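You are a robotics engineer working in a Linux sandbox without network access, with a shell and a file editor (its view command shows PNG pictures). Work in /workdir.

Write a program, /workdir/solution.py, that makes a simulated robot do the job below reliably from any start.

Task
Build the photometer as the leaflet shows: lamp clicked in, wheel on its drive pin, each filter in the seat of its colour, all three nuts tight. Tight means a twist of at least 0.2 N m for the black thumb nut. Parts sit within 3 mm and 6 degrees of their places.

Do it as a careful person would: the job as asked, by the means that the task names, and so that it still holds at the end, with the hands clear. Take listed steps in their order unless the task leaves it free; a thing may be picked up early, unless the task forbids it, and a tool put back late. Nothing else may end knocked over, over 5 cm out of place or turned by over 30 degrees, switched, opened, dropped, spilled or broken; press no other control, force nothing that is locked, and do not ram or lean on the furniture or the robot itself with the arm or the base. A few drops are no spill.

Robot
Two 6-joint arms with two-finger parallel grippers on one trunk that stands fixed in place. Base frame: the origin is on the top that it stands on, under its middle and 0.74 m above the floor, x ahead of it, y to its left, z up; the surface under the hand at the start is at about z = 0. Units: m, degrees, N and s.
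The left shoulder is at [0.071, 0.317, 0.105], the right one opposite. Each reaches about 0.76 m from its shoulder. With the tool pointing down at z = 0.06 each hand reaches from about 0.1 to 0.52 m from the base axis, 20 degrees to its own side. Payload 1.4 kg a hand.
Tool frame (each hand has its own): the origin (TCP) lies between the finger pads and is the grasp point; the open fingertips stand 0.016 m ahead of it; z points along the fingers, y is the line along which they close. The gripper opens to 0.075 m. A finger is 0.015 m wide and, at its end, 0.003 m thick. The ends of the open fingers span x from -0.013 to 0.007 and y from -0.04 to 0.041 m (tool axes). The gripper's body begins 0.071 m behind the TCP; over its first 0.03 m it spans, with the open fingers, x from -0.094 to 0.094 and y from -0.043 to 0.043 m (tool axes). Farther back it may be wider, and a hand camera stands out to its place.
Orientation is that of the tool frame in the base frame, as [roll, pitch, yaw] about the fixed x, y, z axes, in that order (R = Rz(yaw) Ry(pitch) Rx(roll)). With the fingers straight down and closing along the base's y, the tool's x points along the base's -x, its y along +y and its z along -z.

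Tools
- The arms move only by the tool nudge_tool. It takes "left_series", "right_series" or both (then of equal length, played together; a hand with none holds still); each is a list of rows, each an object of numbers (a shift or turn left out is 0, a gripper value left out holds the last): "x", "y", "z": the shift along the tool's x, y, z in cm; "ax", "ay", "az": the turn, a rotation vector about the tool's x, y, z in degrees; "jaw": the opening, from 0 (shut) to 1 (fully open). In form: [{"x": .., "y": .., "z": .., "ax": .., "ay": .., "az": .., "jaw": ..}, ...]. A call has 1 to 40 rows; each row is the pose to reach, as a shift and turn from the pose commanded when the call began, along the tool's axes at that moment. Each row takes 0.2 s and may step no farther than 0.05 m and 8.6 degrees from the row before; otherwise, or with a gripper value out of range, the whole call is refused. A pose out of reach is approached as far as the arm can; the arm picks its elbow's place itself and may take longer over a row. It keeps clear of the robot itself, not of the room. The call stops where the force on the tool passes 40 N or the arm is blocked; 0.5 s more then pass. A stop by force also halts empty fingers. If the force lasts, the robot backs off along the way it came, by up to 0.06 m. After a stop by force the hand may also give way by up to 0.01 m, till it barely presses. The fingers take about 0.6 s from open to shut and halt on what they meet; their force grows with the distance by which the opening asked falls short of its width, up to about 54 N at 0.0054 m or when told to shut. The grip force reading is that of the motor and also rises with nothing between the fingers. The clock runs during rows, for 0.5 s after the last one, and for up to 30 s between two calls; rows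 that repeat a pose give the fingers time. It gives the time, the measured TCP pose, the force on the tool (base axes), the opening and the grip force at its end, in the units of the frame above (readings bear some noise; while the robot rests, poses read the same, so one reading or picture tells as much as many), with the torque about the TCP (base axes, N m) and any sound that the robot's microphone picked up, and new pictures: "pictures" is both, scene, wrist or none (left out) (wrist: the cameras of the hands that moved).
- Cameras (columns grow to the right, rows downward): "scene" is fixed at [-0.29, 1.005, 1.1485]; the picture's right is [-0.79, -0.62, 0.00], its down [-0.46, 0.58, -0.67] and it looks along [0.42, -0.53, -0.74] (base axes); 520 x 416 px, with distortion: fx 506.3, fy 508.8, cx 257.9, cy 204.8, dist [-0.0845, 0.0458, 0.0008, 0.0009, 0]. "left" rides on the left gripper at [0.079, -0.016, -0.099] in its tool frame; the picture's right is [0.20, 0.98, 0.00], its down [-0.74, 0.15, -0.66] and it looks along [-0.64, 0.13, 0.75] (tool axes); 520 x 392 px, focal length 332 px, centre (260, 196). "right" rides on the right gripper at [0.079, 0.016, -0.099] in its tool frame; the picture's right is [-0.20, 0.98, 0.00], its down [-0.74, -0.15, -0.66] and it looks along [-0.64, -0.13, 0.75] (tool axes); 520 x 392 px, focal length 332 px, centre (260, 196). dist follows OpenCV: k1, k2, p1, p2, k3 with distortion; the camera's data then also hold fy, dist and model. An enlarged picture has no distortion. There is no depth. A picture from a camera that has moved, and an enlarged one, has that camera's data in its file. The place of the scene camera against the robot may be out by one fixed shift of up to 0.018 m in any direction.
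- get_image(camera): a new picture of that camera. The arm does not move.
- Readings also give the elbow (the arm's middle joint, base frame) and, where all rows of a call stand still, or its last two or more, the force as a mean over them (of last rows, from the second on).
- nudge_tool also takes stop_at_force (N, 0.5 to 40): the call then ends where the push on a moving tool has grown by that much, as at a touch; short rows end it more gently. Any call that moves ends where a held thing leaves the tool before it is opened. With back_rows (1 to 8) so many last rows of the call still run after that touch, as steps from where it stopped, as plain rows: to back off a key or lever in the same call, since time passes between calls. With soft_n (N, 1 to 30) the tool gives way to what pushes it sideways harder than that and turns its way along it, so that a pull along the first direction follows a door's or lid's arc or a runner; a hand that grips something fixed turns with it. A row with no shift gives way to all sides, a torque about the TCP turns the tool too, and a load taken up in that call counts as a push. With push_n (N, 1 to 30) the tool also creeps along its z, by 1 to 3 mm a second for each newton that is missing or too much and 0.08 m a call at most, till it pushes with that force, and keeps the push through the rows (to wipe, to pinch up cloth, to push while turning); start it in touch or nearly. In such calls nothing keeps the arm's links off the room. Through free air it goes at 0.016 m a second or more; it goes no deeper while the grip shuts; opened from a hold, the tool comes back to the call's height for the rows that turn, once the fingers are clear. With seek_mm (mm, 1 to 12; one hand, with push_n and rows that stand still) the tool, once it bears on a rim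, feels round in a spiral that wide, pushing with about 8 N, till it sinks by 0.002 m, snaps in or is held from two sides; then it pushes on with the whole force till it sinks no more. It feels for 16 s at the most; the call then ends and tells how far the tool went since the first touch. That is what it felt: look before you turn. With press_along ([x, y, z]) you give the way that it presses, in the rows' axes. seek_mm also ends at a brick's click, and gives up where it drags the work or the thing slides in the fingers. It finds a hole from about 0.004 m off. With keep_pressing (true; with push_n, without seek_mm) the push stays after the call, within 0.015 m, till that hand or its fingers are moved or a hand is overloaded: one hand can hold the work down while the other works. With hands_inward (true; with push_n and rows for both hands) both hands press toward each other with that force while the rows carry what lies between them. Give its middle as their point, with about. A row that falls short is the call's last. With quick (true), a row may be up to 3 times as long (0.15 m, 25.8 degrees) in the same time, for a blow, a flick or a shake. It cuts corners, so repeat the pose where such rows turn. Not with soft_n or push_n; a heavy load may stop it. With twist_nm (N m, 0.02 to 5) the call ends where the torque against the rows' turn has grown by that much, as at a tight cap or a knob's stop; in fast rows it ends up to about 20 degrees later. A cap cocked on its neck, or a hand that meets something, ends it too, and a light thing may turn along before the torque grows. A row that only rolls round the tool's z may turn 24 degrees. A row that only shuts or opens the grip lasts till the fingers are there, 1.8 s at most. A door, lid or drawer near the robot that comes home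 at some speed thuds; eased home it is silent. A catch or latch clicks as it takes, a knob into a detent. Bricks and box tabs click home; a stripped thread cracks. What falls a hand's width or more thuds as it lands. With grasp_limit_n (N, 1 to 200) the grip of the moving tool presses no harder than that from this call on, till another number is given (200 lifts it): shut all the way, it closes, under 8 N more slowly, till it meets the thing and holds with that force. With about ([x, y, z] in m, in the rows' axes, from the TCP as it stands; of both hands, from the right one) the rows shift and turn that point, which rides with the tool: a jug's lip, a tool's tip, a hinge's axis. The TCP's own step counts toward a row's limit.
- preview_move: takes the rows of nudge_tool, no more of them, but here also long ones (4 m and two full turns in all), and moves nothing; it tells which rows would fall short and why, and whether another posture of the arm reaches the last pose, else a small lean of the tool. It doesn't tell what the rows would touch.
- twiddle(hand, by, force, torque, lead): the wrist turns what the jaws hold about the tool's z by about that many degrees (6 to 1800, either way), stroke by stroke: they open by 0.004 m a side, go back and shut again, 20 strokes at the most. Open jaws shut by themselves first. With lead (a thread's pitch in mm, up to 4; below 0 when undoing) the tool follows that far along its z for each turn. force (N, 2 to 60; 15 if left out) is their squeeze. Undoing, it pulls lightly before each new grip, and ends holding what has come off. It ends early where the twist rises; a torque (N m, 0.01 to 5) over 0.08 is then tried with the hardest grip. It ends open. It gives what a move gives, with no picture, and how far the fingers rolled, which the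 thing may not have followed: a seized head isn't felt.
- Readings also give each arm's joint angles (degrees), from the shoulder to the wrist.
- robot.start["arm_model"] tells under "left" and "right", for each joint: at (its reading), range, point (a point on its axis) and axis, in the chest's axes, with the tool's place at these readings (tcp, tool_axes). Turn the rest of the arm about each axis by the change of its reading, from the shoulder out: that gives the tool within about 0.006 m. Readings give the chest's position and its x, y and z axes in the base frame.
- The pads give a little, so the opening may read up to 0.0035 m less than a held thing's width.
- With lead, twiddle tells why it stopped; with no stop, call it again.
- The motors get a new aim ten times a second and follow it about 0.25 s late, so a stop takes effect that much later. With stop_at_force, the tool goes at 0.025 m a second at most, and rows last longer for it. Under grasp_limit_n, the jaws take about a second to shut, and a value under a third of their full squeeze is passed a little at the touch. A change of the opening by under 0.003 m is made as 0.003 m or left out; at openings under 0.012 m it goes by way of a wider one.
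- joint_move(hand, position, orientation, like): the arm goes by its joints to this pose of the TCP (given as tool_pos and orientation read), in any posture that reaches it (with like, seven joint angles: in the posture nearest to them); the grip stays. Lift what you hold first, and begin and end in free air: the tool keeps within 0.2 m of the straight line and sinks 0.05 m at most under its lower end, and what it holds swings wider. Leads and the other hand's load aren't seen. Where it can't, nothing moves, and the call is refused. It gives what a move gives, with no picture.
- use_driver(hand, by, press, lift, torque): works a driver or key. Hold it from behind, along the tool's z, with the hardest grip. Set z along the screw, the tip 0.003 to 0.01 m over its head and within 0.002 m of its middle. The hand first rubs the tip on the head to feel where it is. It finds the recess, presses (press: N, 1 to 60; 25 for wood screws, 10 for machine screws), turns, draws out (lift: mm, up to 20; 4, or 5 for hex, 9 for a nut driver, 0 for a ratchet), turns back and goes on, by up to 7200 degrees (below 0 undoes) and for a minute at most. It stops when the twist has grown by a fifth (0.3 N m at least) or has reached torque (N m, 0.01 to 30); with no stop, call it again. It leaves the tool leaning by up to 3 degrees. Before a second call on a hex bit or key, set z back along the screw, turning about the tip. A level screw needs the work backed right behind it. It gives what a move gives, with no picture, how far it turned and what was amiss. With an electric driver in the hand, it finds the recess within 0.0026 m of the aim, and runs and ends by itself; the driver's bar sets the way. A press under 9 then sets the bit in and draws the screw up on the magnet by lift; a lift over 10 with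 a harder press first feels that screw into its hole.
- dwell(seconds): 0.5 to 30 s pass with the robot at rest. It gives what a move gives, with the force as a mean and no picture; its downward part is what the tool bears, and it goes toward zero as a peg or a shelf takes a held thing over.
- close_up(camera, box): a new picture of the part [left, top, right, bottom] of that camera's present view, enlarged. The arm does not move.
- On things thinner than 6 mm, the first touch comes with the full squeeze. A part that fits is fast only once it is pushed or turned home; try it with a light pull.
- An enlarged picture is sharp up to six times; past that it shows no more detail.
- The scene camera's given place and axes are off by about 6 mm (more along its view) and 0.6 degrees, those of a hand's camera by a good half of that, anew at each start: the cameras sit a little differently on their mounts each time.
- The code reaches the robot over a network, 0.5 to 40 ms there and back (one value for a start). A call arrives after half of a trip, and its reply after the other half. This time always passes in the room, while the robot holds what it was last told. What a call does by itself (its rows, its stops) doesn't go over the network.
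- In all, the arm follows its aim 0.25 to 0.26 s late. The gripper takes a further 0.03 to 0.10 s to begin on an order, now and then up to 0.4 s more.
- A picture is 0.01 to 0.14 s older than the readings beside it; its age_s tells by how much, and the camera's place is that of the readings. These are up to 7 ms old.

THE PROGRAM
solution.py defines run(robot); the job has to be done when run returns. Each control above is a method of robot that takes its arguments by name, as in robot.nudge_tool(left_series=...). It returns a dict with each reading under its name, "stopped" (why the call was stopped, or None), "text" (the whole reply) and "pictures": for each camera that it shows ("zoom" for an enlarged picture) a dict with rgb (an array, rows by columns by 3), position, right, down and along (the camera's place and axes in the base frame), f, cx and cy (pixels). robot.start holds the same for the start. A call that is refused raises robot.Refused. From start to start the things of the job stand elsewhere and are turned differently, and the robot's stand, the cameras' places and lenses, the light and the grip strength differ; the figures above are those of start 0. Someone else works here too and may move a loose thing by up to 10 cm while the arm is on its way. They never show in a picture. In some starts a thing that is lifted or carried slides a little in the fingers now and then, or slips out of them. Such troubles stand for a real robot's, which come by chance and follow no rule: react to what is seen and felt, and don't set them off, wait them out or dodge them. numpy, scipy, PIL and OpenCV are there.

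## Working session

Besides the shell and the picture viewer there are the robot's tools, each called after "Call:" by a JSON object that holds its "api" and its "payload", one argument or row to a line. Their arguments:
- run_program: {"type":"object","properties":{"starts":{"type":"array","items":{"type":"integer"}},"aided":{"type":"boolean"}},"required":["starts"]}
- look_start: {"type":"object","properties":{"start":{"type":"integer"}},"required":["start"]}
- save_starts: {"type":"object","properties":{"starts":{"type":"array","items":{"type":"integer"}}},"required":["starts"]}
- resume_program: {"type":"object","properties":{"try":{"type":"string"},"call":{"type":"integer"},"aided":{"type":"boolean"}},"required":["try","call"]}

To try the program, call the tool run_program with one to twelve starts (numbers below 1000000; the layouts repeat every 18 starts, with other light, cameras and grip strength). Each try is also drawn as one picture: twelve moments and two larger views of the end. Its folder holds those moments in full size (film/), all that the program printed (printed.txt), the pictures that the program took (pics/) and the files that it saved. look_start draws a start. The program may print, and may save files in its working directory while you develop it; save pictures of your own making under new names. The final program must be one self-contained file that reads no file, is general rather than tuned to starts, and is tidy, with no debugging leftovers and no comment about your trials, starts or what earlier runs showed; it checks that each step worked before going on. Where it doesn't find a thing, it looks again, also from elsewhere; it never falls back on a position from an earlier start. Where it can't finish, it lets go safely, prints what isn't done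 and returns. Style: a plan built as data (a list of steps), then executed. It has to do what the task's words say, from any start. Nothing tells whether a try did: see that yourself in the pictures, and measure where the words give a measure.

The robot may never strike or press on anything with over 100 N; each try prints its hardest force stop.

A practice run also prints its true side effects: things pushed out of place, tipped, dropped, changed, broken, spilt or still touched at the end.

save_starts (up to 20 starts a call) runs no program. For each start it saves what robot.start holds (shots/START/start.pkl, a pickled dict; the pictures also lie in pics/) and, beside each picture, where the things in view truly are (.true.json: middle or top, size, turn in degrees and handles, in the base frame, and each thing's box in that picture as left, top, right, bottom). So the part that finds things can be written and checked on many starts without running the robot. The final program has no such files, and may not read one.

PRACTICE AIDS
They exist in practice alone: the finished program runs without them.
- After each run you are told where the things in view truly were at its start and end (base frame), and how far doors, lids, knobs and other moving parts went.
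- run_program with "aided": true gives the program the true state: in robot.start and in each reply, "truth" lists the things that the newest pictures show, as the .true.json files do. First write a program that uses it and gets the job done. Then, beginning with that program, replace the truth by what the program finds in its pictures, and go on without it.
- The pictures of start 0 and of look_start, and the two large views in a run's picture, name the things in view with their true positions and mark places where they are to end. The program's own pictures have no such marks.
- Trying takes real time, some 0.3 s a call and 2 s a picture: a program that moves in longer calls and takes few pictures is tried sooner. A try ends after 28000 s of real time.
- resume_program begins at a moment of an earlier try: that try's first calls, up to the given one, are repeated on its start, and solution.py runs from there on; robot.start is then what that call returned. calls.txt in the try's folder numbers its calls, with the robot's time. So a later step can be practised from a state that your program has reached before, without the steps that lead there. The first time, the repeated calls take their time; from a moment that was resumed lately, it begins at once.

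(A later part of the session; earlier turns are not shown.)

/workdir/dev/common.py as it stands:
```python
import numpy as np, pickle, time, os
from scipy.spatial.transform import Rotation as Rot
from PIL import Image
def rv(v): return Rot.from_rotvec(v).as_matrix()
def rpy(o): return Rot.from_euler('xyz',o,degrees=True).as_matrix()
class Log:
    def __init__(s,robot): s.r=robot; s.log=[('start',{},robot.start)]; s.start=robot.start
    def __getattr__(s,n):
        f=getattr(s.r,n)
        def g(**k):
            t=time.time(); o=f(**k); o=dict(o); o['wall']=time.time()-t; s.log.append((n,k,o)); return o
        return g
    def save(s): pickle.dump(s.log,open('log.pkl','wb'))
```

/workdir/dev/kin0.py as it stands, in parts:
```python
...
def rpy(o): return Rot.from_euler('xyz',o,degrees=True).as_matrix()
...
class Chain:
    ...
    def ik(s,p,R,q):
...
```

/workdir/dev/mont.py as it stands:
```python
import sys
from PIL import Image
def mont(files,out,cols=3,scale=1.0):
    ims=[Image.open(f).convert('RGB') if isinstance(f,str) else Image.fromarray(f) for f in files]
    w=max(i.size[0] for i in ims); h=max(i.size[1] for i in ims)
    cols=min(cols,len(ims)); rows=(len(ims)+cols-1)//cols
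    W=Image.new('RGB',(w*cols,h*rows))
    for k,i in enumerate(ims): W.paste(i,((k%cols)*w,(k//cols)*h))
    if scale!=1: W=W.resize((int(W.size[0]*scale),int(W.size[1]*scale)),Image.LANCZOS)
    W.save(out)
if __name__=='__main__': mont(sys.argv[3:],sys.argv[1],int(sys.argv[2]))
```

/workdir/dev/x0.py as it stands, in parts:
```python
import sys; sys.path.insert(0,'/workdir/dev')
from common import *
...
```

View /workdir/v/a.png

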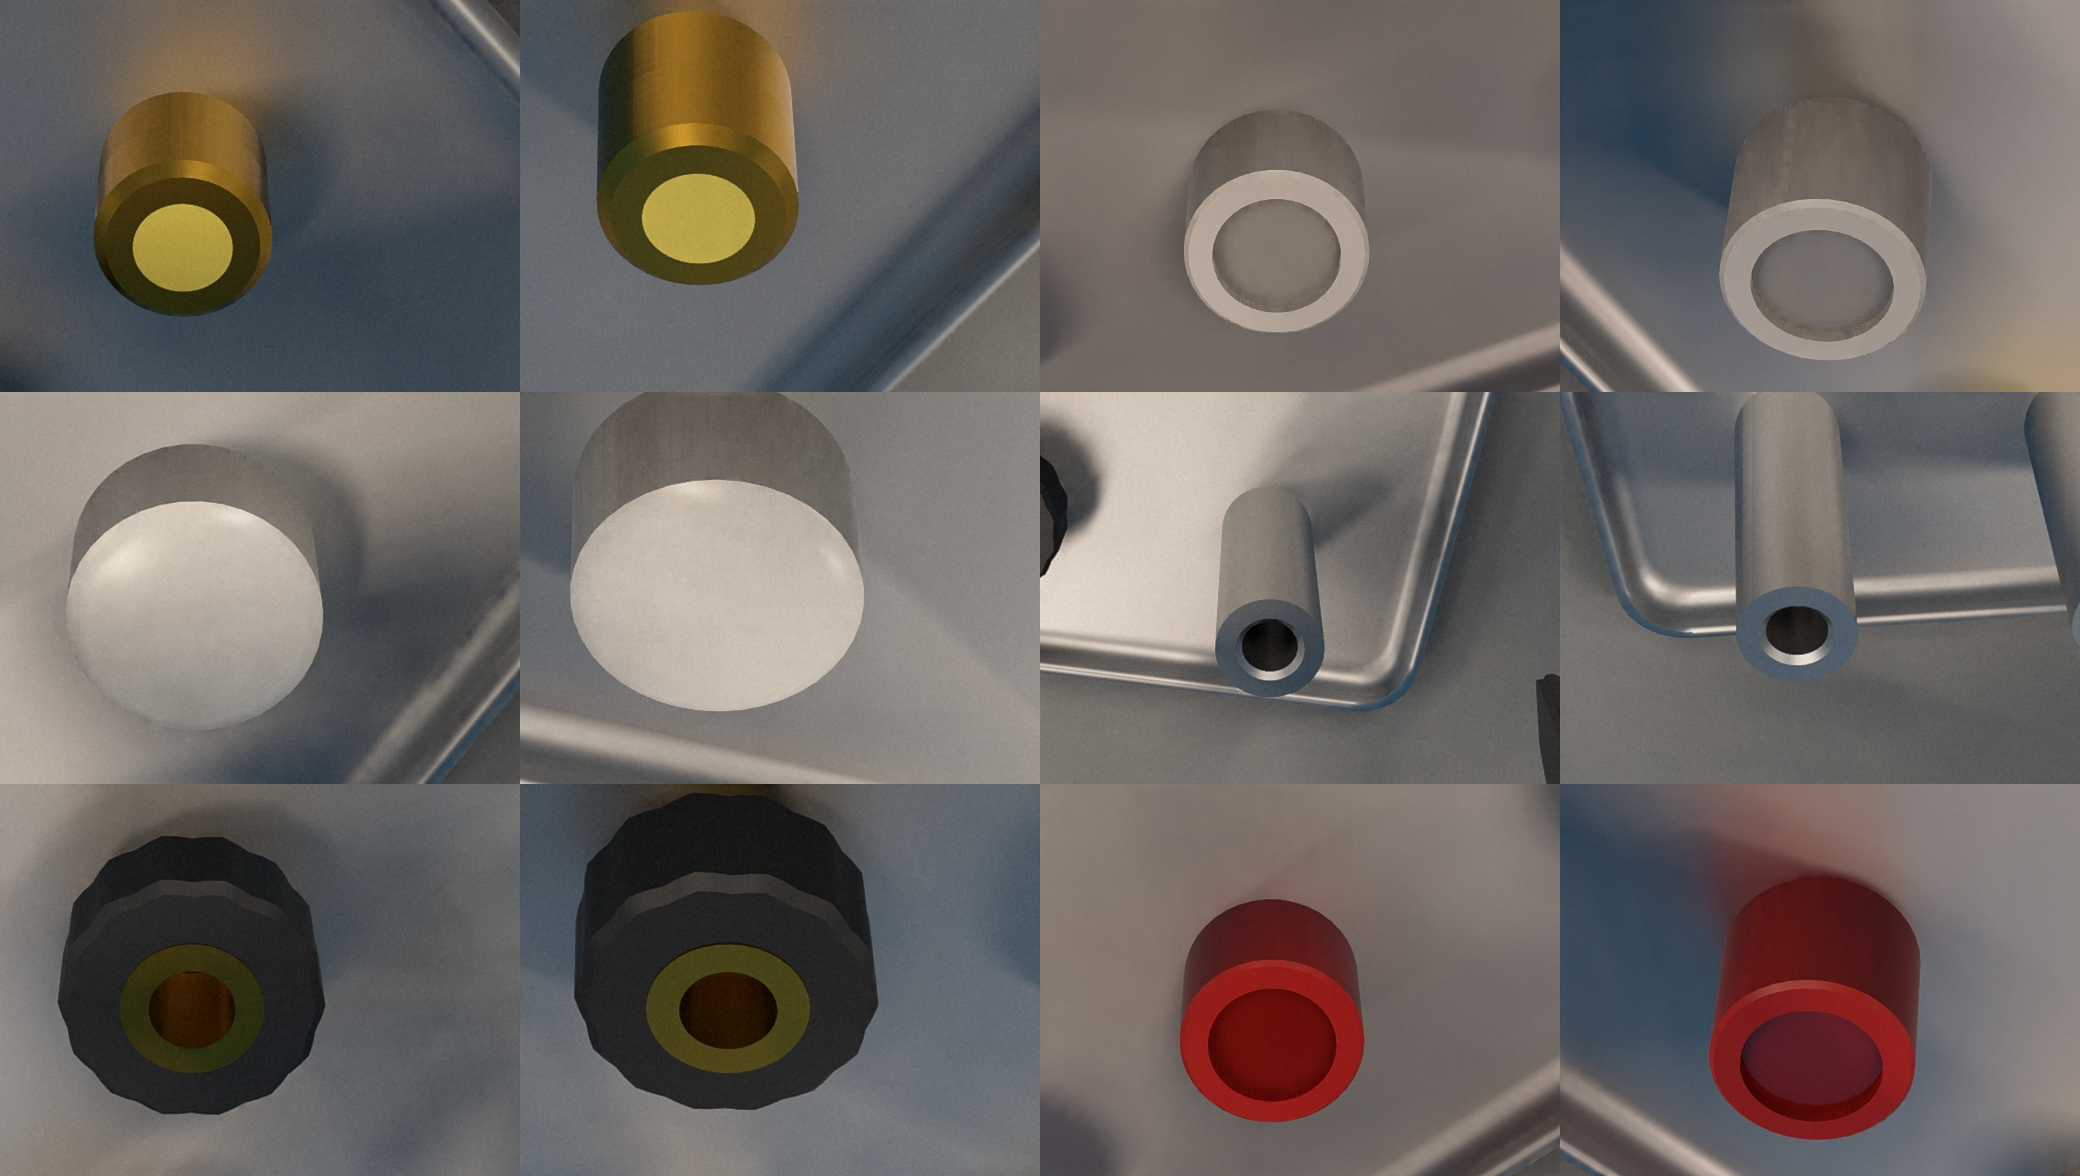

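View /workdir/v/b.png

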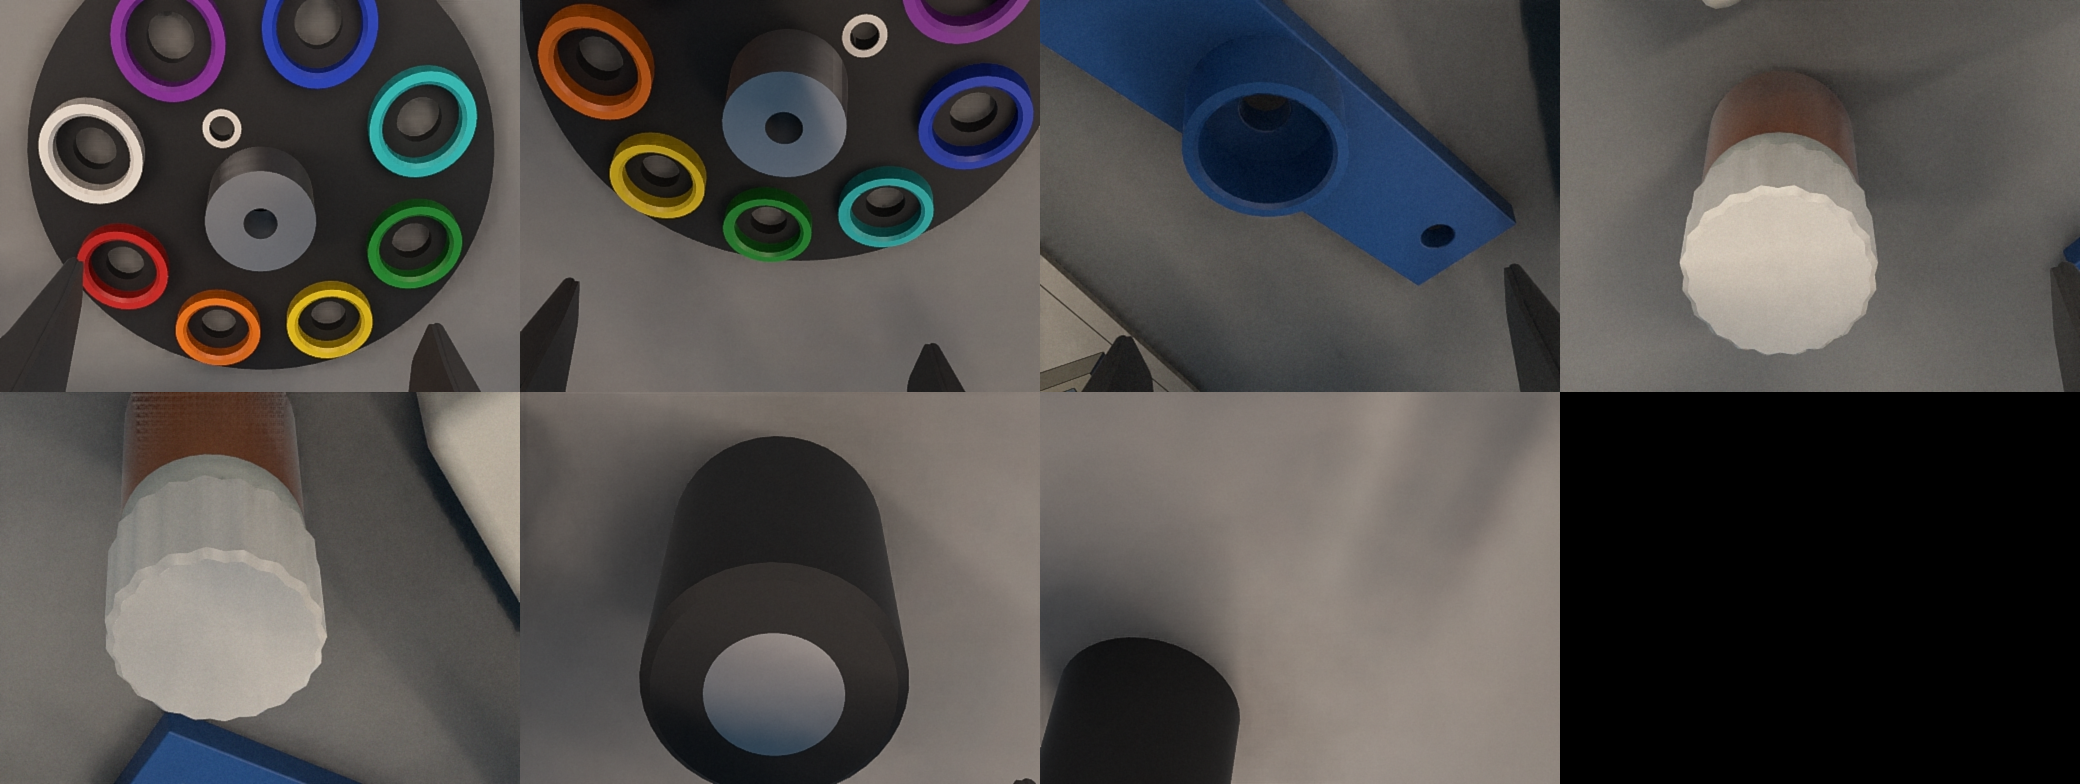

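```bash
cd /workdir; cat > dev/ds.py <<'E'
import pickle, numpy as np
def shots(path):
    L=pickle.load(open(path,'rb')); S=[]; last=L[0][2]
    for n,a,o in L[1:]:
        if 'time_s' in o and 'left_tool_pos' in o: last=o
        if n=='get_image' and a['camera']!='scene': S.append(dict(h=a['camera'],o=last,pics=[o['pictures'][a['camera']]]))
        if n=='close_up' and a['camera']!='scene' and S: S[-1]['pics'].append(o['pictures']['zoom'])
    return L[0][2],S
E
python3 -c "
import sys; sys.path.insert(0,'dev')
from ds import *; from mont import mont
st,S=shots('runs/006_start7/log.pkl')
print([(i,s['h'][0],len(s['pics'])) for i,s in enumerate(S)])
mont([s['pics'][0]['rgb'] for s in S[:16:2]],'v/a.png',4,0.75)
mont([p['rgb'] for p in S[6]['pics'][1:]],'v/b.png',3)
mont([s['pics'][1]['rgb'] for s in S[-6:]],'v/c.png',3,.8)
"
```

```text
[(0, 'r', 7), (1, 'r', 7), (2, 'r', 7), (3, 'r', 7), (4, 'r', 7), (5, 'r', 7), (6, 'r', 7), (7, 'r', 7), (8, 'r', 7), (9, 'r', 7), (10, 'r', 7), (11, 'r', 7), (12, 'r', 7), (13, 'r', 7), (14, 'r', 7), (15, 'r', 7), (16, 'r', 2), (17, 'r', 2), (18, 'r', 2), (19, 'r', 2), (20, 'r', 2), (21, 'r', 2), (22, 'r', 2), (23, 'r', 2), (24, 'r', 2), (25, 'r', 2), (26, 'r', 2), (27, 'r', 2), (28, 'r', 2), (29, 'r', 2), (30, 'r', 2), (31, 'r', 2), (32, 'r', 2), (33, 'l', 7), (34, 'l', 7), (35, 'l', 7), (36, 'l', 7), (37, 'l', 7), (38, 'l', 7), (39, 'l', 7), (40, 'l', 7), (41, 'l', 7), (42, 'l', 7), (43, 'l', 2), (44, 'l', 2), (45, 'l', 2), (46, 'l', 2), (47, 'l', 2), (48, 'l', 2), (49, 'l', 2), (50, 'l', 2), (51, 'l', 2), (52, 'l', 2), (53, 'l', 2), (54, 'l', 2), (55, 'l', 2), (56, 'l', 2)]
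```

View /workdir/v/a.png

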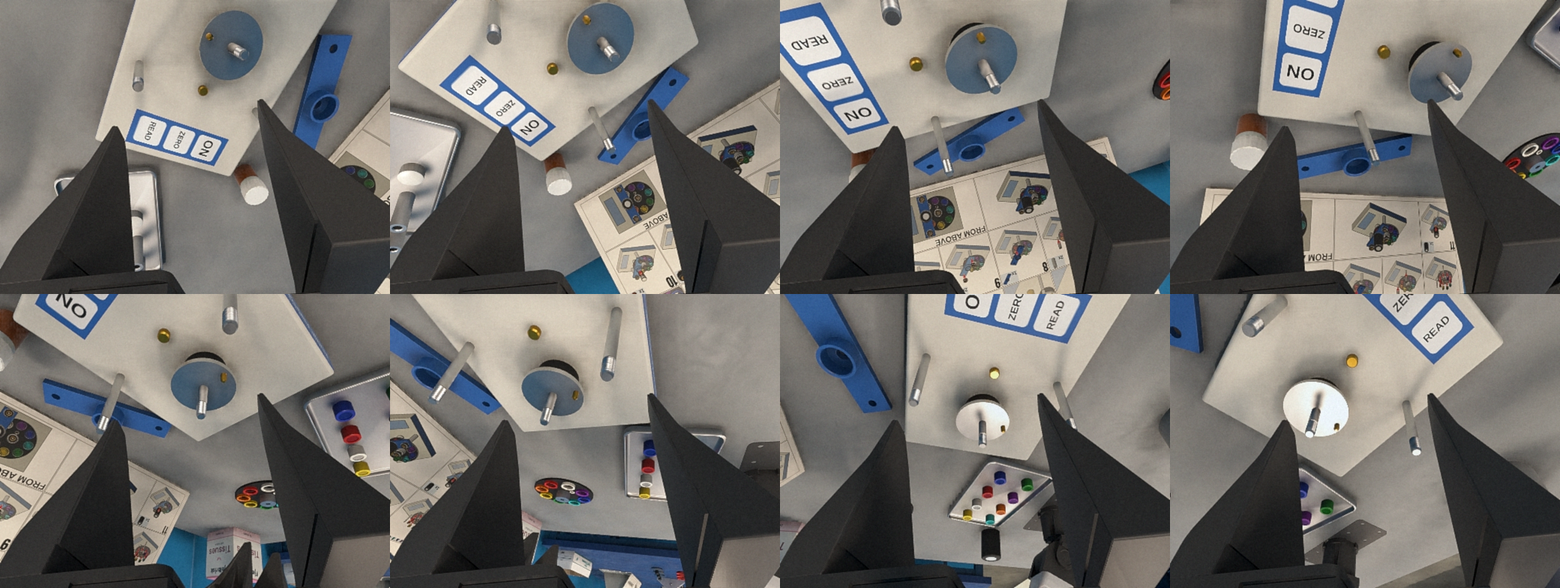

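View /workdir/v/b.png

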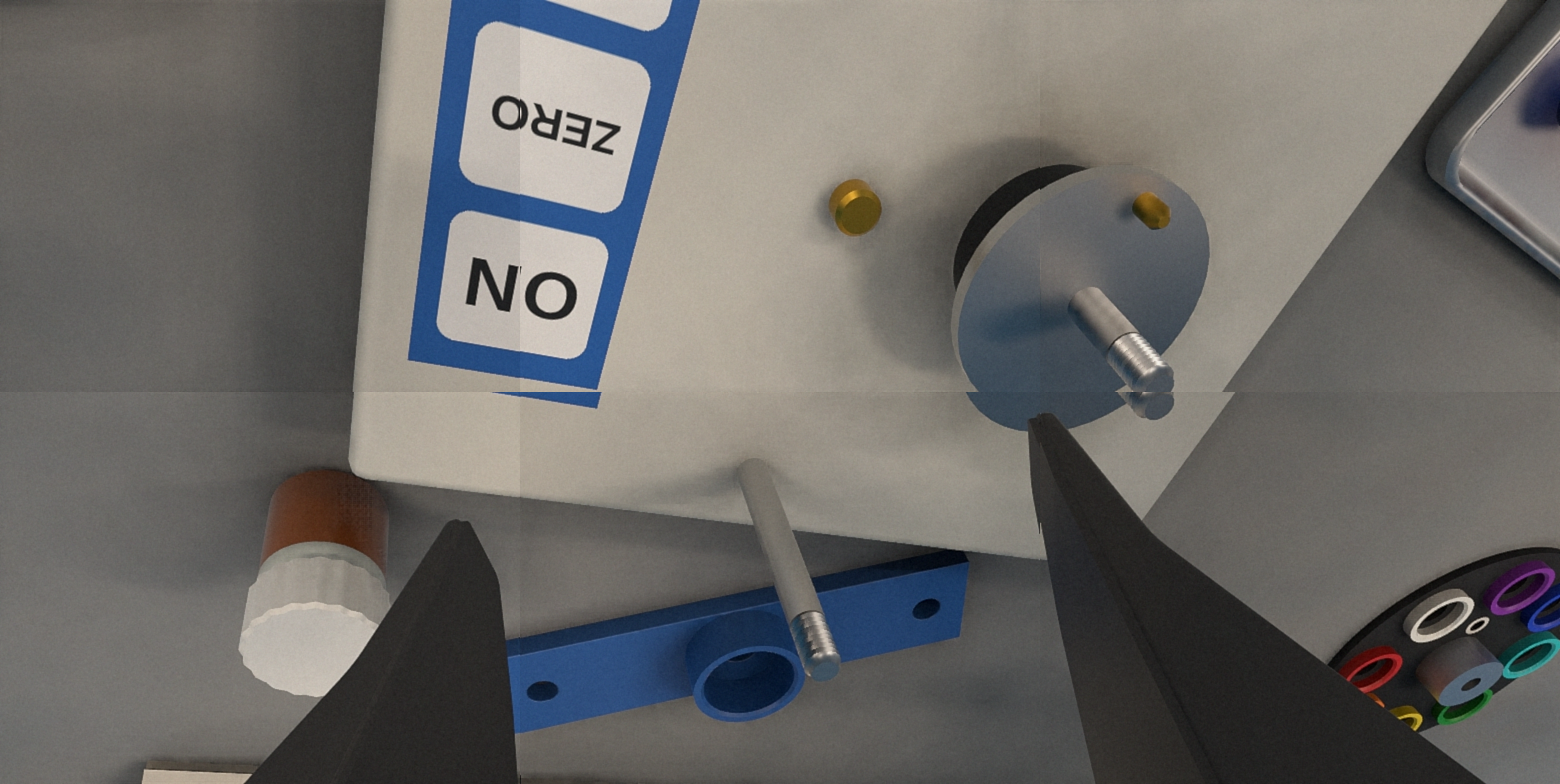

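View /workdir/v/c.png

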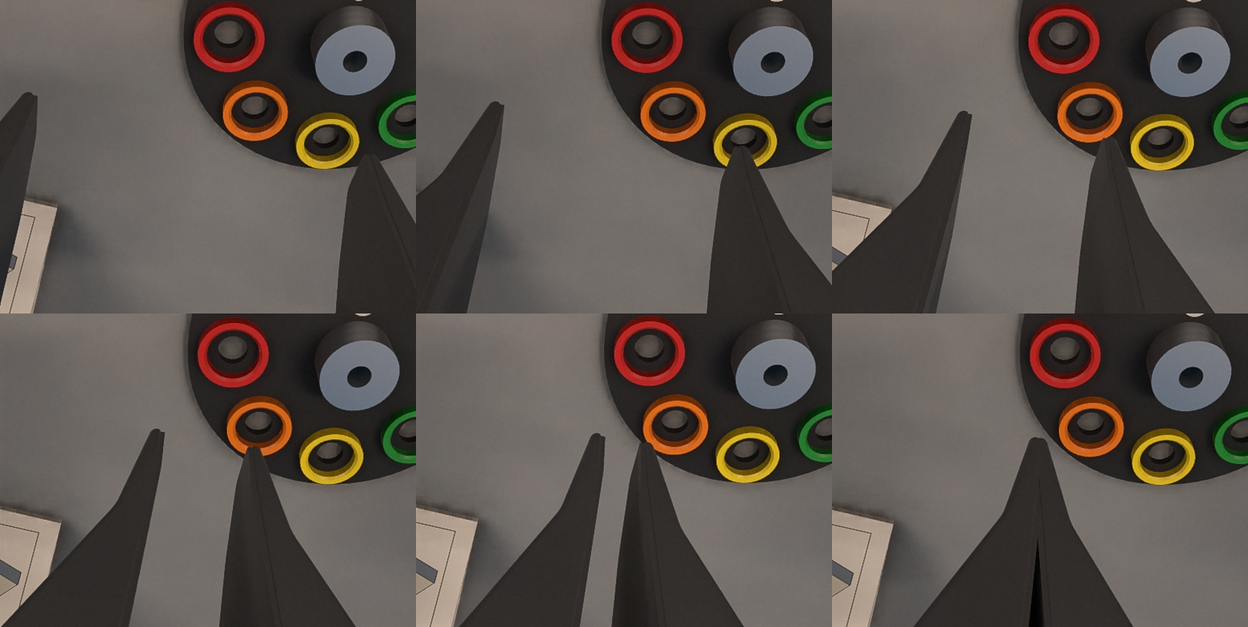

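```bash
cd /workdir; python3 -c "
import json,glob,numpy as np
np.set_printoptions(precision=1,suppress=True)
c=json.load(open('runs/003_start7/pics/008_zoom.json'))
def bp(u,v,z):
    d=np.array(c['along'])+np.array(c['right'])*(u-c['cx'])/c['f']+np.array(c['down'])*(v-c['cy'])/c['f']
    P=c['position']+d*(z-c['position'][2])/d[2]; return np.array([-(P[1]),P[0]-.285])*1000
pts=dict(c1=(120,25,.03),c2=(469,153,.03),c4=(11,272,.03),c3=(370,413,.03),l1=(373,165,.03),l2=(438,189,.03),l3=(376,360,.03),l4=(309,334,.03),stud=(273,222,.033),p1=(313,125,.03),p2=(233,325,.03),p1t=(326,76,.1),p2t=(240,287,.1),plat=(197,176,.05),platl=(147,176,.05),platr=(247,176,.05),pin=(183,212,.05),spt=(199,155,.085))
for k,v in pts.items(): print(k,bp(*v))
"
```

```text
c1 [-118.2   82.2]
c2 [100.8  83.1]
c4 [-117.   -85.3]
c3 [ 98.4 -84.8]
l1 [51.6 54.7]
l2 [91.2 54.9]
l3 [ 91.5 -55.1]
l4 [ 51.9 -55.2]
stud [10.2 -1.5]
p1 [10.8 65.2]
p2 [ 10.7 -66.5]
p1t [10.1 64.8]
p2t [  9.4 -66.8]
plat [-38.6   1.8]
platl [-64.9  -9. ]
platr [-12.4  12.6]
pin [-38.1 -21.4]
spt [-38.9   0.5]
```

```bash
cd /workdir; cat > dev/ba.py <<'E'
"""offline: edge based bundle adjustment to get the dimensions of things"""
import sys; sys.path.insert(0,'/workdir/dev')
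import numpy as np, cv2
from common import rv,rpy,Rot
from ds import shots
from mont import mont
np.set_printoptions(precision=2,suppress=True,linewidth=170)
def T_(R,p): T=np.eye(4);T[:3,:3]=R;T[:3,3]=p;return T
def camT(pic): return T_(Rot.from_matrix(np.c_[pic['right'],pic['down'],pic['along']]).as_matrix(),np.array(pic['position'])*1000)
inv=np.linalg.inv
def pts(prims,eye):
    P=[];T=[];V=[];K=[]
    for k,pr in enumerate(prims):
        if pr[0]=='line':
            a,b=np.array(pr[1],float),np.array(pr[2],float);n=pr[3];t=(np.arange(n)+.5)/n
            p=a+t[:,None]*(b-a);tt=np.tile((b-a)/np.linalg.norm(b-a),(n,1));v=np.ones(n,bool)
            if len(pr)>4: v&=np.dot(pr[4],eye-a)>0
        elif pr[0]=='sil':
            _,x,y,r,z0,z1,n=pr;d=eye[:2]-[x,y];D=np.hypot(*d);a0=np.arctan2(d[1],d[0]);da=np.arccos(min(1,r/D))
            a=np.repeat([a0-da,a0+da],n);z=np.tile(z0+(np.arange(n)+.5)/n*(z1-z0),2)
            p=np.c_[x+r*np.cos(a),y+r*np.sin(a),z];tt=np.tile([0,0,1.],(2*n,1));v=np.ones(2*n,bool)
        else:
            kind,x,y,r,z,n=pr;a=np.arange(n)*2*np.pi/n;u=np.c_[np.cos(a),np.sin(a),0*a]
            p=[x,y,z]+r*u;tt=np.c_[-u[:,1],u[:,0],0*a];e=(eye-p)[:,:2];f=(e*u[:,:2]).sum(1)/np.linalg.norm(e,axis=1)
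            v=np.ones(n,bool) if kind=='rim' else f>0.1 if kind=='near' else f<-0.1
        P.append(p);T.append(tt);V.append(v);K.append(np.full(len(p),k))
    return np.vstack(P),np.vstack(T),np.concatenate(V),np.concatenate(K)
def hidden(P,eye,solids):
    H=np.zeros(len(P),bool);d=eye-P
    for x,y,r,z0,z1 in solids:
        t0=np.clip((z0+.3-P[:,2])/d[:,2],0,1);t1=np.clip((z1-.3-P[:,2])/d[:,2],0,1)
        o=P[:,:2]-[x,y];t=np.clip(-(o*d[:,:2]).sum(1)/(d[:,:2]**2).sum(1),t0,t1)
        H|=(t1>t0)&(np.linalg.norm(o+t[:,None]*d[:,:2],axis=1)<r-.25)
    return H
def prj(pic,Pc): return np.c_[pic['cx']-.5+pic['f']*Pc[:,0]/Pc[:,2],pic['cy']-.5+pic['f']*Pc[:,1]/Pc[:,2]]
FING={'right':[[(0,392),(0,370),(135,205),(150,165),(165,165),(178,200),(184,392)],[(340,130),(356,130),(395,175),(520,255),(520,392),(385,392)]],
      'left':[[(0,392),(0,255),(125,175),(160,130),(180,130),(135,392)],[(328,392),(334,195),(340,160),(356,160),(385,205),(520,370),(520,392)]]}
FM={h:cv2.dilate(cv2.fillPoly(np.zeros((392,520),np.uint8),[np.array(p) for p in v],1),np.ones((13,13))) for h,v in FING.items()}
def measure(shot,pic,prims,solids,rng,minc=4):
    X=shot['X'];eye=inv(X)[:3,3];P,T,V,K=pts(prims,eye);V&=~hidden(P,eye,solids)
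    Pc=P@X[:3,:3].T+X[:3,3];u=prj(pic,Pc);t=prj(pic,Pc+.1*T@X[:3,:3].T)-u;t/=np.linalg.norm(t,axis=1)[:,None];n=np.c_[-t[:,1],t[:,0]]
    H,W=pic['rgb'].shape[:2];V&=(u[:,0]>3)&(u[:,0]<W-4)&(u[:,1]>3)&(u[:,1]<H-4)&(Pc[:,2]>10)
    w=np.clip(prj(shot['pics'][0],Pc),0,[519,391]).astype(int)
    if not shot.get('nomask'): V&=FM[shot['h']][w[:,1],w[:,0]]==0
    idx=np.nonzero(V)[0]
    if not len(idx): return None
    if 'F' not in pic: pic['F']=cv2.GaussianBlur(pic['rgb'].astype(np.float32),(0,0),.8)
    s=np.arange(-rng-2,rng+2.01,.5);prof=0
    for a in(-2,0,2):
        g=(u[idx,None]+s[None,:,None]*n[idx,None]+a*t[idx,None]).astype(np.float32)
        prof=prof+cv2.remap(pic['F'],g[...,0],g[...,1],cv2.INTER_LINEAR,borderMode=cv2.BORDER_REPLICATE)/3
    G=np.linalg.norm(prof[:,4:]-prof[:,:-4],axis=2);ss=s[2:-2]
    pk=(G[:,1:-1]>=G[:,2:])&(G[:,1:-1]>G[:,:-2])&(G[:,1:-1]>minc)
    sc=pk*np.sqrt(G[:,1:-1])*np.exp(-.5*(ss[1:-1]/(.6*rng))**2);j=sc.argmax(1)+1;r=np.arange(len(j));ok=sc.max(1)>0
    a,b,c=G[r,j-1],G[r,j],G[r,j+1];off=ss[j]+.25*(a-c)/np.minimum(a-2*b+c,-1e-6)
    idx=idx[ok];return dict(idx=idx,q=u[idx]+off[ok,None]*n[idx],n=n[idx],w=(b/(b+12))[ok],K=K[idx],pic=pic)
def resid(X,prims,ms):
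    P=pts(prims,inv(X)[:3,3])[0];Pc=P@X[:3,:3].T+X[:3,3]
    return np.concatenate([((prj(m['pic'],Pc[m['idx']])-m['q'])*m['n']).sum(1) for m in ms])
def bump(X,d): return X@T_(rv(d[3:]/100),d[:3])
def adjust(S,model,dims,free,rngs,which=slice(1,None),prior=1e-3,verbose=False):
    for rng in rngs:
        prims,solids=model(dims);nf=len(free);H=np.eye(nf)*prior;g=np.zeros(nf);keep=[];allr=[];allk=[]
        for s in S:
            ms=[m for m in(measure(s,p,prims,solids,rng) for p in s['pics'][which]) if m and len(m['idx'])]
            if not ms: s['n']=0; continue
            r=resid(s['X'],prims,ms);w=np.concatenate([m['w'] for m in ms])/(1+(r/max(.5,.3*rng))**2)
            A=np.array([(resid(bump(s['X'],e*1e-3),prims,ms)-r)/1e-3 for e in np.eye(6)]).T
            B=np.array([(resid(s['X'],model({**dims,k:dims[k]+1e-3})[0],ms)-r)/1e-3 for k in free]).reshape(nf,len(r)).T
            Ai=inv(A.T@(A*w[:,None])+np.diag(s.get('damp',[1e-2]*6)));C=A.T@(B*w[:,None]);a=A.T@(w*r)
            H+=B.T@(B*w[:,None])-C.T@Ai@C;g+=B.T@(w*r)-C.T@Ai@a;keep.append((s,Ai,C,a));s['n']=int((abs(r)<1).sum());s['med']=np.median(abs(r));s['ms']=ms;s['cov']=Ai*.25
            allr.append(r);allk.append(np.concatenate([m['K'] for m in ms]))
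        d=-np.linalg.solve(H,g) if nf else np.zeros(0)
        for k,v in zip(free,d): dims[k]+=v
        for s,Ai,C,a in keep: s['X']=bump(s['X'],-Ai@(a+C@d))
    if verbose:
        r=np.concatenate(allr);k=np.concatenate(allk)
        print(' '.join(f'{i}:{np.median(abs(r[k==i])):.2f}' for i in np.unique(k)))
        print(' '.join(f'{k}={dims[k]:.2f}({e:.2f})' for k,e in zip(free,.5*np.sqrt(np.diag(inv(H))))))
def coarse(s,pic,prims,solids,R=30,scales=(1,),rots=(0,),down=1):
    X0=s['X'];eye=inv(X0)[:3,3];P,T,V,K=pts(prims,eye);V&=~hidden(P,eye,solids);Pc=P@X0[:3,:3].T+X0[:3,3]
    w=np.clip(prj(s['pics'][0],Pc),0,[519,391]).astype(int)
    if not s.get('nomask'): V&=FM[s['h']][w[:,1],w[:,0]]==0
    u=prj(pic,Pc)[V];t=prj(pic,Pc+.1*T@X0[:3,:3].T)[V]-u;an=np.arctan2(t[:,0],-t[:,1])
    F=cv2.GaussianBlur(pic['rgb'].astype(np.float32),(0,0),1.);gx=cv2.Sobel(F,-1,1,0)/4;gy=cv2.Sobel(F,-1,0,1)/4;pad=700
    M=[]
    for a in np.arange(8)*np.pi/8:
        g=np.linalg.norm(gx*np.cos(a)+gy*np.sin(a),axis=2);h=np.linalg.norm(-gx*np.sin(a)+gy*np.cos(a),axis=2)
        M.append(np.pad(cv2.GaussianBlur(np.maximum(g-h,0)/(g+10),(0,0),1.5*down),pad))
    best=(-1,);c=u.mean(0)
    for sc in scales:
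      for ro in np.radians(rots):
        v=np.clip(np.round(c+sc*(u-c)@np.array([[np.cos(ro),np.sin(ro)],[-np.sin(ro),np.cos(ro)]])),-500,900).astype(int)+pad;acc=0
        for (x,y),k in zip(v,np.round((an+ro)/np.pi*8).astype(int)%8): acc=acc+M[k][y-R:y+R+1,x-R:x+R+1]
        if acc.max()>best[0]: best=(acc.max(),sc,ro,np.array(np.unravel_index(acc.argmax(),acc.shape))[::-1]-R)
    _,sc,ro,d=best;v=c+sc*(u-c)@np.array([[np.cos(ro),np.sin(ro)],[-np.sin(ro),np.cos(ro)]])+d
    from scipy.optimize import least_squares
    f=lambda x:np.r_[(prj(pic,(lambda X:P[V]@X[:3,:3].T+X[:3,3])(bump(X0,x)))-v).ravel(),x*.3]
    s['X']=bump(X0,least_squares(f,np.zeros(6)).x);return best[0]/len(u)
def draw(s,pic,prims,solids,k=1):
    X=s['X'];eye=inv(X)[:3,3];P,T,V,K=pts(prims,eye);V&=~hidden(P,eye,solids);u=prj(pic,P@X[:3,:3].T+X[:3,3])[V]
    im=cv2.resize(pic['rgb'],None,fx=k,fy=k,interpolation=cv2.INTER_CUBIC)
    for x,y in (u+.5)*k-.5:
        if 0<=x<im.shape[1]-1 and 0<=y<im.shape[0]-1: im[int(round(y)),int(round(x))]=(0,255,0) if k==1 else (255,0,255)
    return im
E
cat > dev/ba_base.py <<'E'
from ba import *
import pickle
D=dict(lx0=60.,lx1=100.,ly=55.,kx0=64.,kx1=96.,k1=51.,k2=20.,k3=16.,px=20.,py=66.,pr=4.,pt=3.,ph=100.,tr=4.,sx=-30.,plr=28.,plz=50.,sh=85.,ux=20.,ur=5.,ut=4.,uz=36.,uz2=35.,dy=-22.,dr=2.5,dt=1.5,dz=58.,ex0=-110.,ex1=110.,ey=85.,hr=20.)
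def model(d):
    g=type('o',(),d);z=30;p=[]
    for x in(g.lx0,g.lx1): p.append(('line',(x,-54,z),(x,54,z),50))
    for y in(-g.ly,g.ly): p.append(('line',(61,y,z),(99,y,z),20))
    for y in(g.k1,g.k2,g.k3):
        for s in(1,-1): p.append(('line',(70,s*y,z),(90,s*y,z),10))
    for x in(g.kx0,g.kx1):
        for c in(-35,0,35): p.append(('line',(x,c-10,z),(x,c+10,z),10))
    p+=[('rim',g.sx,0,g.plr,g.plz,90),('rim',g.ux,0,g.ut,g.uz,24),('near',g.ux,0,g.ur,30,24),('sil',g.sx,0,g.pr,53,68,8),('rim',g.sx,0,g.pt,g.sh,16),('sil',g.sx,0,g.tr,73,82,5)]
    for s in(1,-1): p+=[('sil',g.px,s*g.py,g.pr,35,80,20),('rim',g.px,s*g.py,g.pt,g.ph,16),('sil',g.px,s*g.py,g.tr,87,97,5)]
    p+=[('sil',g.sx,g.dy,g.dr,g.plz+.5,g.plz+5,4),('rim',g.sx,g.dy,g.dt,g.dz,12),('near',g.sx,0,g.hr,30,60)]
    p+=[('line',(g.ex0,-75,29),(g.ex0,75,29),30,(1,0,0)),('line',(g.ex1,-75,29),(g.ex1,75,29),30,(-1,0,0)),('line',(-100,g.ey,29),(100,g.ey,29),30,(0,-1,0)),('line',(-100,-g.ey,29),(100,-g.ey,29),30,(0,1,0))]
    return p,[(g.sx,0,g.plr,g.plz-3,g.plz),(g.sx,0,4,50,g.sh-1),(g.px,g.py,4,30,g.ph-1),(g.px,-g.py,4,30,g.ph-1)]
if __name__=='__main__':
    st,S=shots('/workdir/runs/006_start7/log.pkl');S=[s for s in S if len(s['pics'])==7]
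    W=T_(rv([0,0,-np.pi/2]),[285,0,0])
    for s in S:
        s['X']=inv(camT(s['pics'][0]))@W;coarse(s,s['pics'][0],*model(D),R=35,scales=(.95,1,1.05),rots=(-4,-2,0,2,4))
    adjust(S,model,D,[],[4,4,3,3,3],which=slice(0,1))
    free=[k for k in D if k!='ly']
    adjust(S,model,D,free,[10,10,8,8,6,6,6,4,4,3,3,2,2,2],verbose=True)
    print([(s['n'],round(s['med'],2)) for s in S])
    pickle.dump((D,[s['X'] for s in S]),open('/workdir/dev/base_fit.pkl','wb'))
    mont([draw(S[i],S[i]['pics'][j],*model(D)) for i,j in[(6,1),(6,2),(6,3),(6,5),(10,2),(12,2)]],'/workdir/v/a.png',3)
E
cd dev; time python3 ba_base.py
```

```text
0:0.12 1:0.07 2:0.18 3:0.16 4:0.10 5:0.12 6:0.09 7:0.07 8:0.11 9:0.11 10:0.05 11:0.05 12:0.07 13:0.11 14:0.10 15:0.12 16:0.15 17:0.24 18:0.17 19:0.27 20:0.24 21:0.37 22:0.22 23:0.28 24:0.42 25:0.17 26:0.34 27:0.26 28:0.18 29:0.58 30:0.11 31:0.23 32:0.62 33:0.56 34:0.29
lx0=60.74(0.96) lx1=100.66(0.96) kx0=65.48(0.96) kx1=96.10(0.96) k1=48.54(0.01) k2=19.74(0.01) k3=14.48(0.01) px=18.69(0.96) py=66.07(0.01) pr=4.00(0.00) pt=2.98(0.00) ph=97.78(0.02) tr=3.97(0.00) sx=-29.38(0.96) plr=27.99(0.00) plz=53.83(0.02) sh=85.82(0.02) ux=18.65(0.96) ur=5.04(0.01) ut=4.01(0.01) uz=35.92(0.02) uz2=35.00(15.81) dy=-22.51(0.01) dr=2.47(0.01) dt=2.52(0.01) dz=59.47(0.04) ex0=-108.10(0.96) ex1=109.32(0.96) ey=83.81(0.01) hr=20.01(0.01)
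[(519, np.float64(0.13)), (534, np.float64(0.17)), (563, np.float64(0.14)), (566, np.float64(0.24)), (363, np.float64(0.4)), (487, np.float64(0.15)), (468, np.float64(0.13)), (421, np.float64(0.17)), (413, np.float64(0.19)), (395, np.float64(0.16)), (371, np.float64(0.18)), (427, np.float64(0.19)), (486, np.float64(0.14)), (352, np.float64(0.23)), (479, np.float64(0.17)), (487, np.float64(0.19)), (534, np.float64(0.13)), (630, np.float64(0.13)), (556, np.float64(0.15)), (562, np.float64(0.19)), (528, np.float64(0.17)), (539, np.float64(0.17)), (511, np.float64(0.18)), (575, np.float64(0.16)), (487, np.float64(0.11)), (397, np.float64(0.18))]
real	0m27.639s
user	0m26.235s
sys	0m1.384s
```

View /workdir/v/a.png

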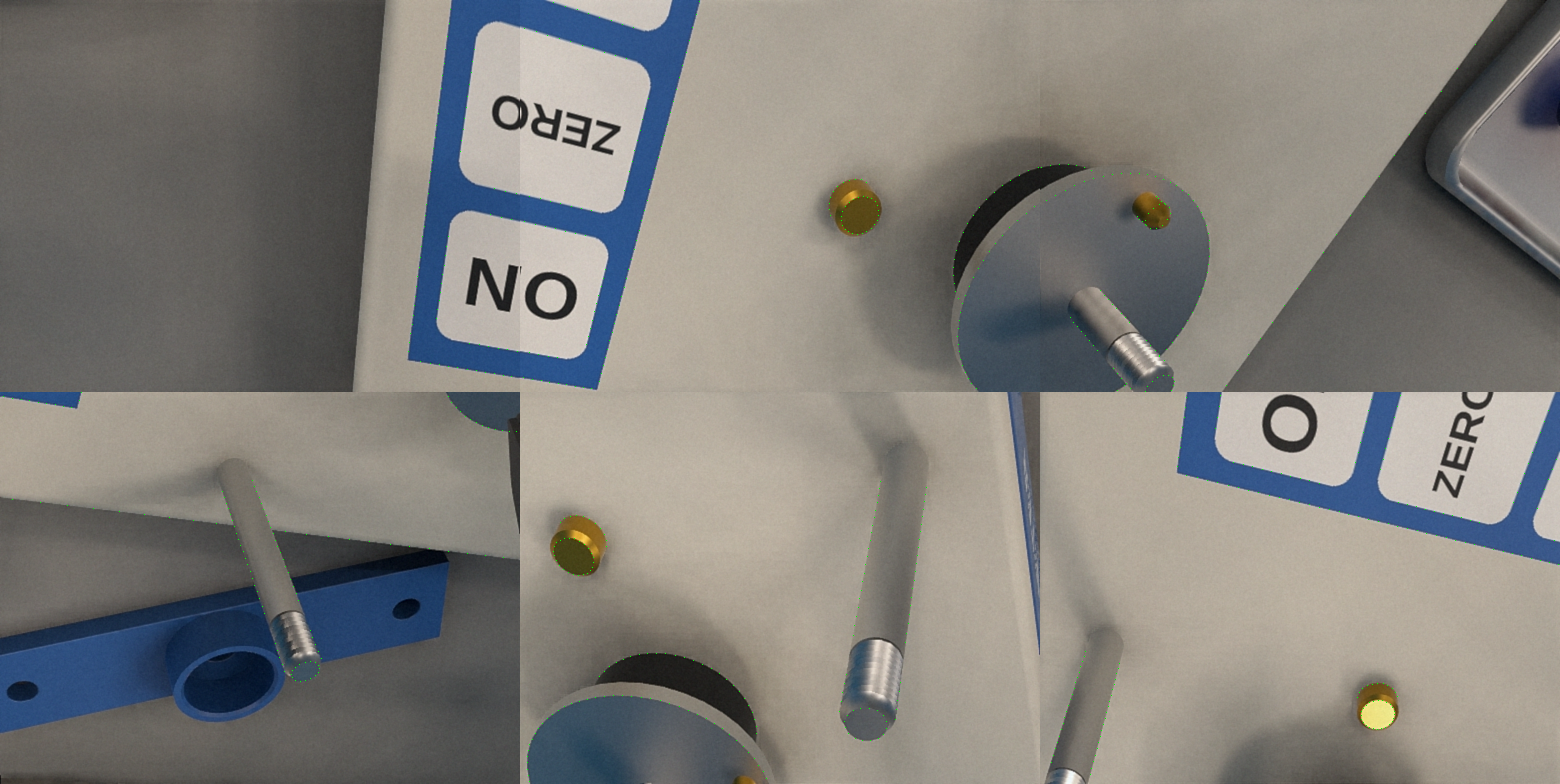

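```bash
cd /workdir/dev; cat > an1.py <<'E'
from ba import *
import pickle
from kin0 import Chain,J
from scipy.optimize import least_squares
D,Xs=pickle.load(open('base_fit.pkl','rb'))
st,S=shots('/workdir/runs/006_start7/log.pkl');S=[s for s in S if len(s['pics'])==7]
W=T_(rv([0,0,-np.pi/2]),[285,0,0])@T_(np.eye(3),[-.66,0,2.2])
for s,X in zip(S,Xs):
    h=s['h'];c=Chain(st['arm_model'][h]);s['true']=W@inv(X);s['given']=camT(s['pics'][0]);o=s['o']
    s['tool']=T_(rpy(o[h+'_orientation']),np.array(o[h+'_tool_pos'])*1000)
    s['q']=c.ik(s['tool'][:3,3]/1000,s['tool'][:3,:3],np.radians(o[h+'_joint angles'])[J])[0]
    s['E']=inv(s['tool'])@s['given'];tt=s['true']@inv(s['E']);s['tt']=tt
    qt=c.ik(tt[:3,3]/1000,tt[:3,:3],s['q'])[0]
    print(h[0],np.degrees(s['q']).round(),'dp',tt[:3,3]-s['tool'][:3,3],'dR',Rot.from_matrix(tt[:3,:3]@s['tool'][:3,:3].T).as_rotvec(degrees=True),'dq',np.degrees(qt-s['q']),s['E'][:3,3])
pickle.dump((st['arm_model'],[{k:s[k] for k in('h','true','given','tool','q','E')} for s in S]),open('cal7.pkl','wb'))
E
python3 an1.py
```

```text
r [46.  2. 96. 71. 84. 99.] dp [ 1.45  4.93 -4.24] dR [ 0.64 -1.45 -0.87] dq [ 0.9  -0.62  1.8  -2.8   0.98  1.61] [ 77.43  16.03 -99.79]
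r [49.  4. 88. 73. 88. 88.] dp [ 1.81  6.33 -3.24] dR [ 0.8  -1.41 -1.15] dq [ 0.97 -0.46  1.54 -2.67  1.13  1.88] [ 77.73  16.01 -99.62]
r [47.  8. 89. 70. 90. 71.] dp [ 0.56  8.48 -3.32] dR [ 0.89 -1.43 -0.77] dq [ 1.23 -0.22  1.23 -2.61  0.95  1.82] [ 77.86  15.43 -99.78]
r [61. 11. 77. 83. 95. 70.] dp [-0.23  9.66 -5.95] dR [ 0.94 -1.37 -1.11] dq [ 1.29  0.05  1.41 -2.73  1.15  2.24] [ 78.32  15.26 -99.52]
r [50.  9. 93. 60. 90. 45.] dp [1.62 8.65 0.53] dR [ 1.81 -0.29 -1.23] dq [ 0.36  0.09  0.22 -1.89 -0.37  1.81] [ 78.48  14.74 -99.38]
r [38. 18. 81. 74. 79. 21.] dp [-0.61  9.88 -4.12] dR [ 0.62 -1.44 -0.92] dq [ 1.42 -0.51  1.5  -2.93  0.72  2.31] [ 78.78  15.   -99.69]
r [38. 15. 84. 73. 78.  6.] dp [-1.77  9.77 -4.52] dR [ 0.55 -1.25 -0.99] dq [ 1.54 -0.56  1.66 -2.94  0.72  2.5 ] [ 78.73  15.   -99.98]
r [47. 16. 71. 82. 85.  2.] dp [-4.52 11.2  -4.44] dR [ 0.91 -1.17 -0.94] dq [ 1.89 -0.68  1.96 -2.97  0.83  2.73] [  79.24   15.39 -100.08]
r [59. 16. 81. 71. 97. -1.] dp [-6.03 11.49 -5.75] dR [ 1.   -0.96 -0.84] dq [ 1.88  0.28  0.99 -2.29  0.87  2.62] [ 79.77  15.41 -99.62]
r [ 62.  20.  70.  83. 103. -12.] dp [-6.63 10.5  -7.11] dR [ 1.07 -0.97 -1.14] dq [ 1.78  0.15  1.42 -2.29  0.75  2.92] [ 80.06  15.37 -99.23]
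r [ 64.   7.  94.  64.  96. -23.] dp [-7.36  9.76 -6.07] dR [ 0.78 -0.88 -1.01] dq [ 2.16  0.42  1.04 -2.23  1.3   2.94] [ 80.06  15.59 -99.74]
r [ 51.  22.  73.  81.  86. -50.] dp [-8.85  8.84 -5.54] dR [ 0.62 -1.16 -0.93] dq [ 2.12 -1.02  2.69 -3.04  0.78  3.01] [ 80.41  15.95 -99.4 ]
r [ 46.  19.  74.  84.  84. -69.] dp [-9.34  7.65 -4.87] dR [ 0.43 -1.11 -0.82] dq [ 2.19 -1.5   3.18 -3.03  0.75  2.98] [ 80.59  16.33 -99.37]
r [ 57.  15.  75.  80.  89. -72.] dp [-10.22   7.1   -6.13] dR [ 0.55 -0.78 -0.89] dq [ 2.27 -0.98  2.82 -2.78  0.89  3.05] [ 80.47  16.97 -99.44]
r [ 57.  18.  80.  83.  90. -87.] dp [-10.61   5.46  -6.07] dR [ 0.68 -1.11 -0.93] dq [ 2.2  -1.34  3.23 -3.03  0.57  3.14] [ 80.27  16.92 -99.55]
r [  55.    3.   95.   70.   89. -102.] dp [-9.53  4.45 -5.26] dR [ 0.48 -1.05 -0.79] dq [ 2.46 -1.2   2.78 -2.56  1.31  3.04] [ 80.05  17.56 -99.66]
l [ 64.   4.  97.  72.  98. -94.] dp [3.6  1.7  2.23] dR [ 0.84 -1.16  1.71] dq [ 0.1   0.75 -0.98  0.73  1.61  1.64] [ 78.46 -17.66 -99.91]
l [ 48.   6.  88.  76.  79. -86.] dp [2.83 3.46 0.78] dR [ 1.41 -0.7   1.3 ] dq [ 0.09  0.44 -0.66  0.6   1.68  1.15] [  78.78  -17.87 -100.15]
l [ 54.  18.  75.  79.  82. -57.] dp [1.58 4.51 0.12] dR [ 1.19 -0.51  1.49] dq [-0.1   0.08 -0.07  0.51  1.3   1.23] [ 79.45 -17.89 -99.86]
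l [ 44.  20.  72.  83.  81. -44.] dp [-0.84  4.13  0.69] dR [ 1.18 -0.49  1.2 ] dq [ 0.13 -0.36  0.38  0.28  1.31  1.23] [ 79.8  -17.56 -99.92]
l [ 53.   9.  84.  76.  95. -12.] dp [-3.25  4.15  0.47] dR [ 0.59 -0.39  1.57] dq [ 0.33 -0.75  0.81  0.35  1.01  1.74] [  79.9   -17.18 -100.26]
l [51. -3. 94. 73. 86.  8.] dp [-5.57  2.77 -0.2 ] dR [ 0.67 -0.46  1.22] dq [ 1.05 -1.1   1.01  0.21  1.34  1.99] [  80.16  -16.26 -100.25]
l [49. 13. 78. 82. 85. 31.] dp [-6.06  0.33  0.37] dR [ 0.6  -0.73  1.23] dq [ 1.17 -1.18  1.23 -0.25  1.21  2.28] [  80.3   -15.45 -100.02]
l [51. 19. 76. 82. 91. 56.] dp [-4.64 -1.55  0.08] dR [ 0.25 -0.9   1.57] dq [ 1.07 -0.94  1.11 -0.47  0.98  2.6 ] [ 79.5  -15.25 -99.77]
l [56. 10. 79. 81. 95. 83.] dp [-5.42 -3.71 -0.71] dR [ 0.09 -0.92  1.42] dq [ 1.7  -0.48  0.7  -0.34  1.33  2.96] [  79.36  -15.06 -100.2 ]
l [ 60.   7.  93.  73. 106. 109.] dp [-3.6  -5.02 -0.56] dR [-0.08 -1.25  1.36] dq [ 1.75  0.21  0.02 -0.05  1.47  3.06] [  78.81  -15.18 -100.01]
```

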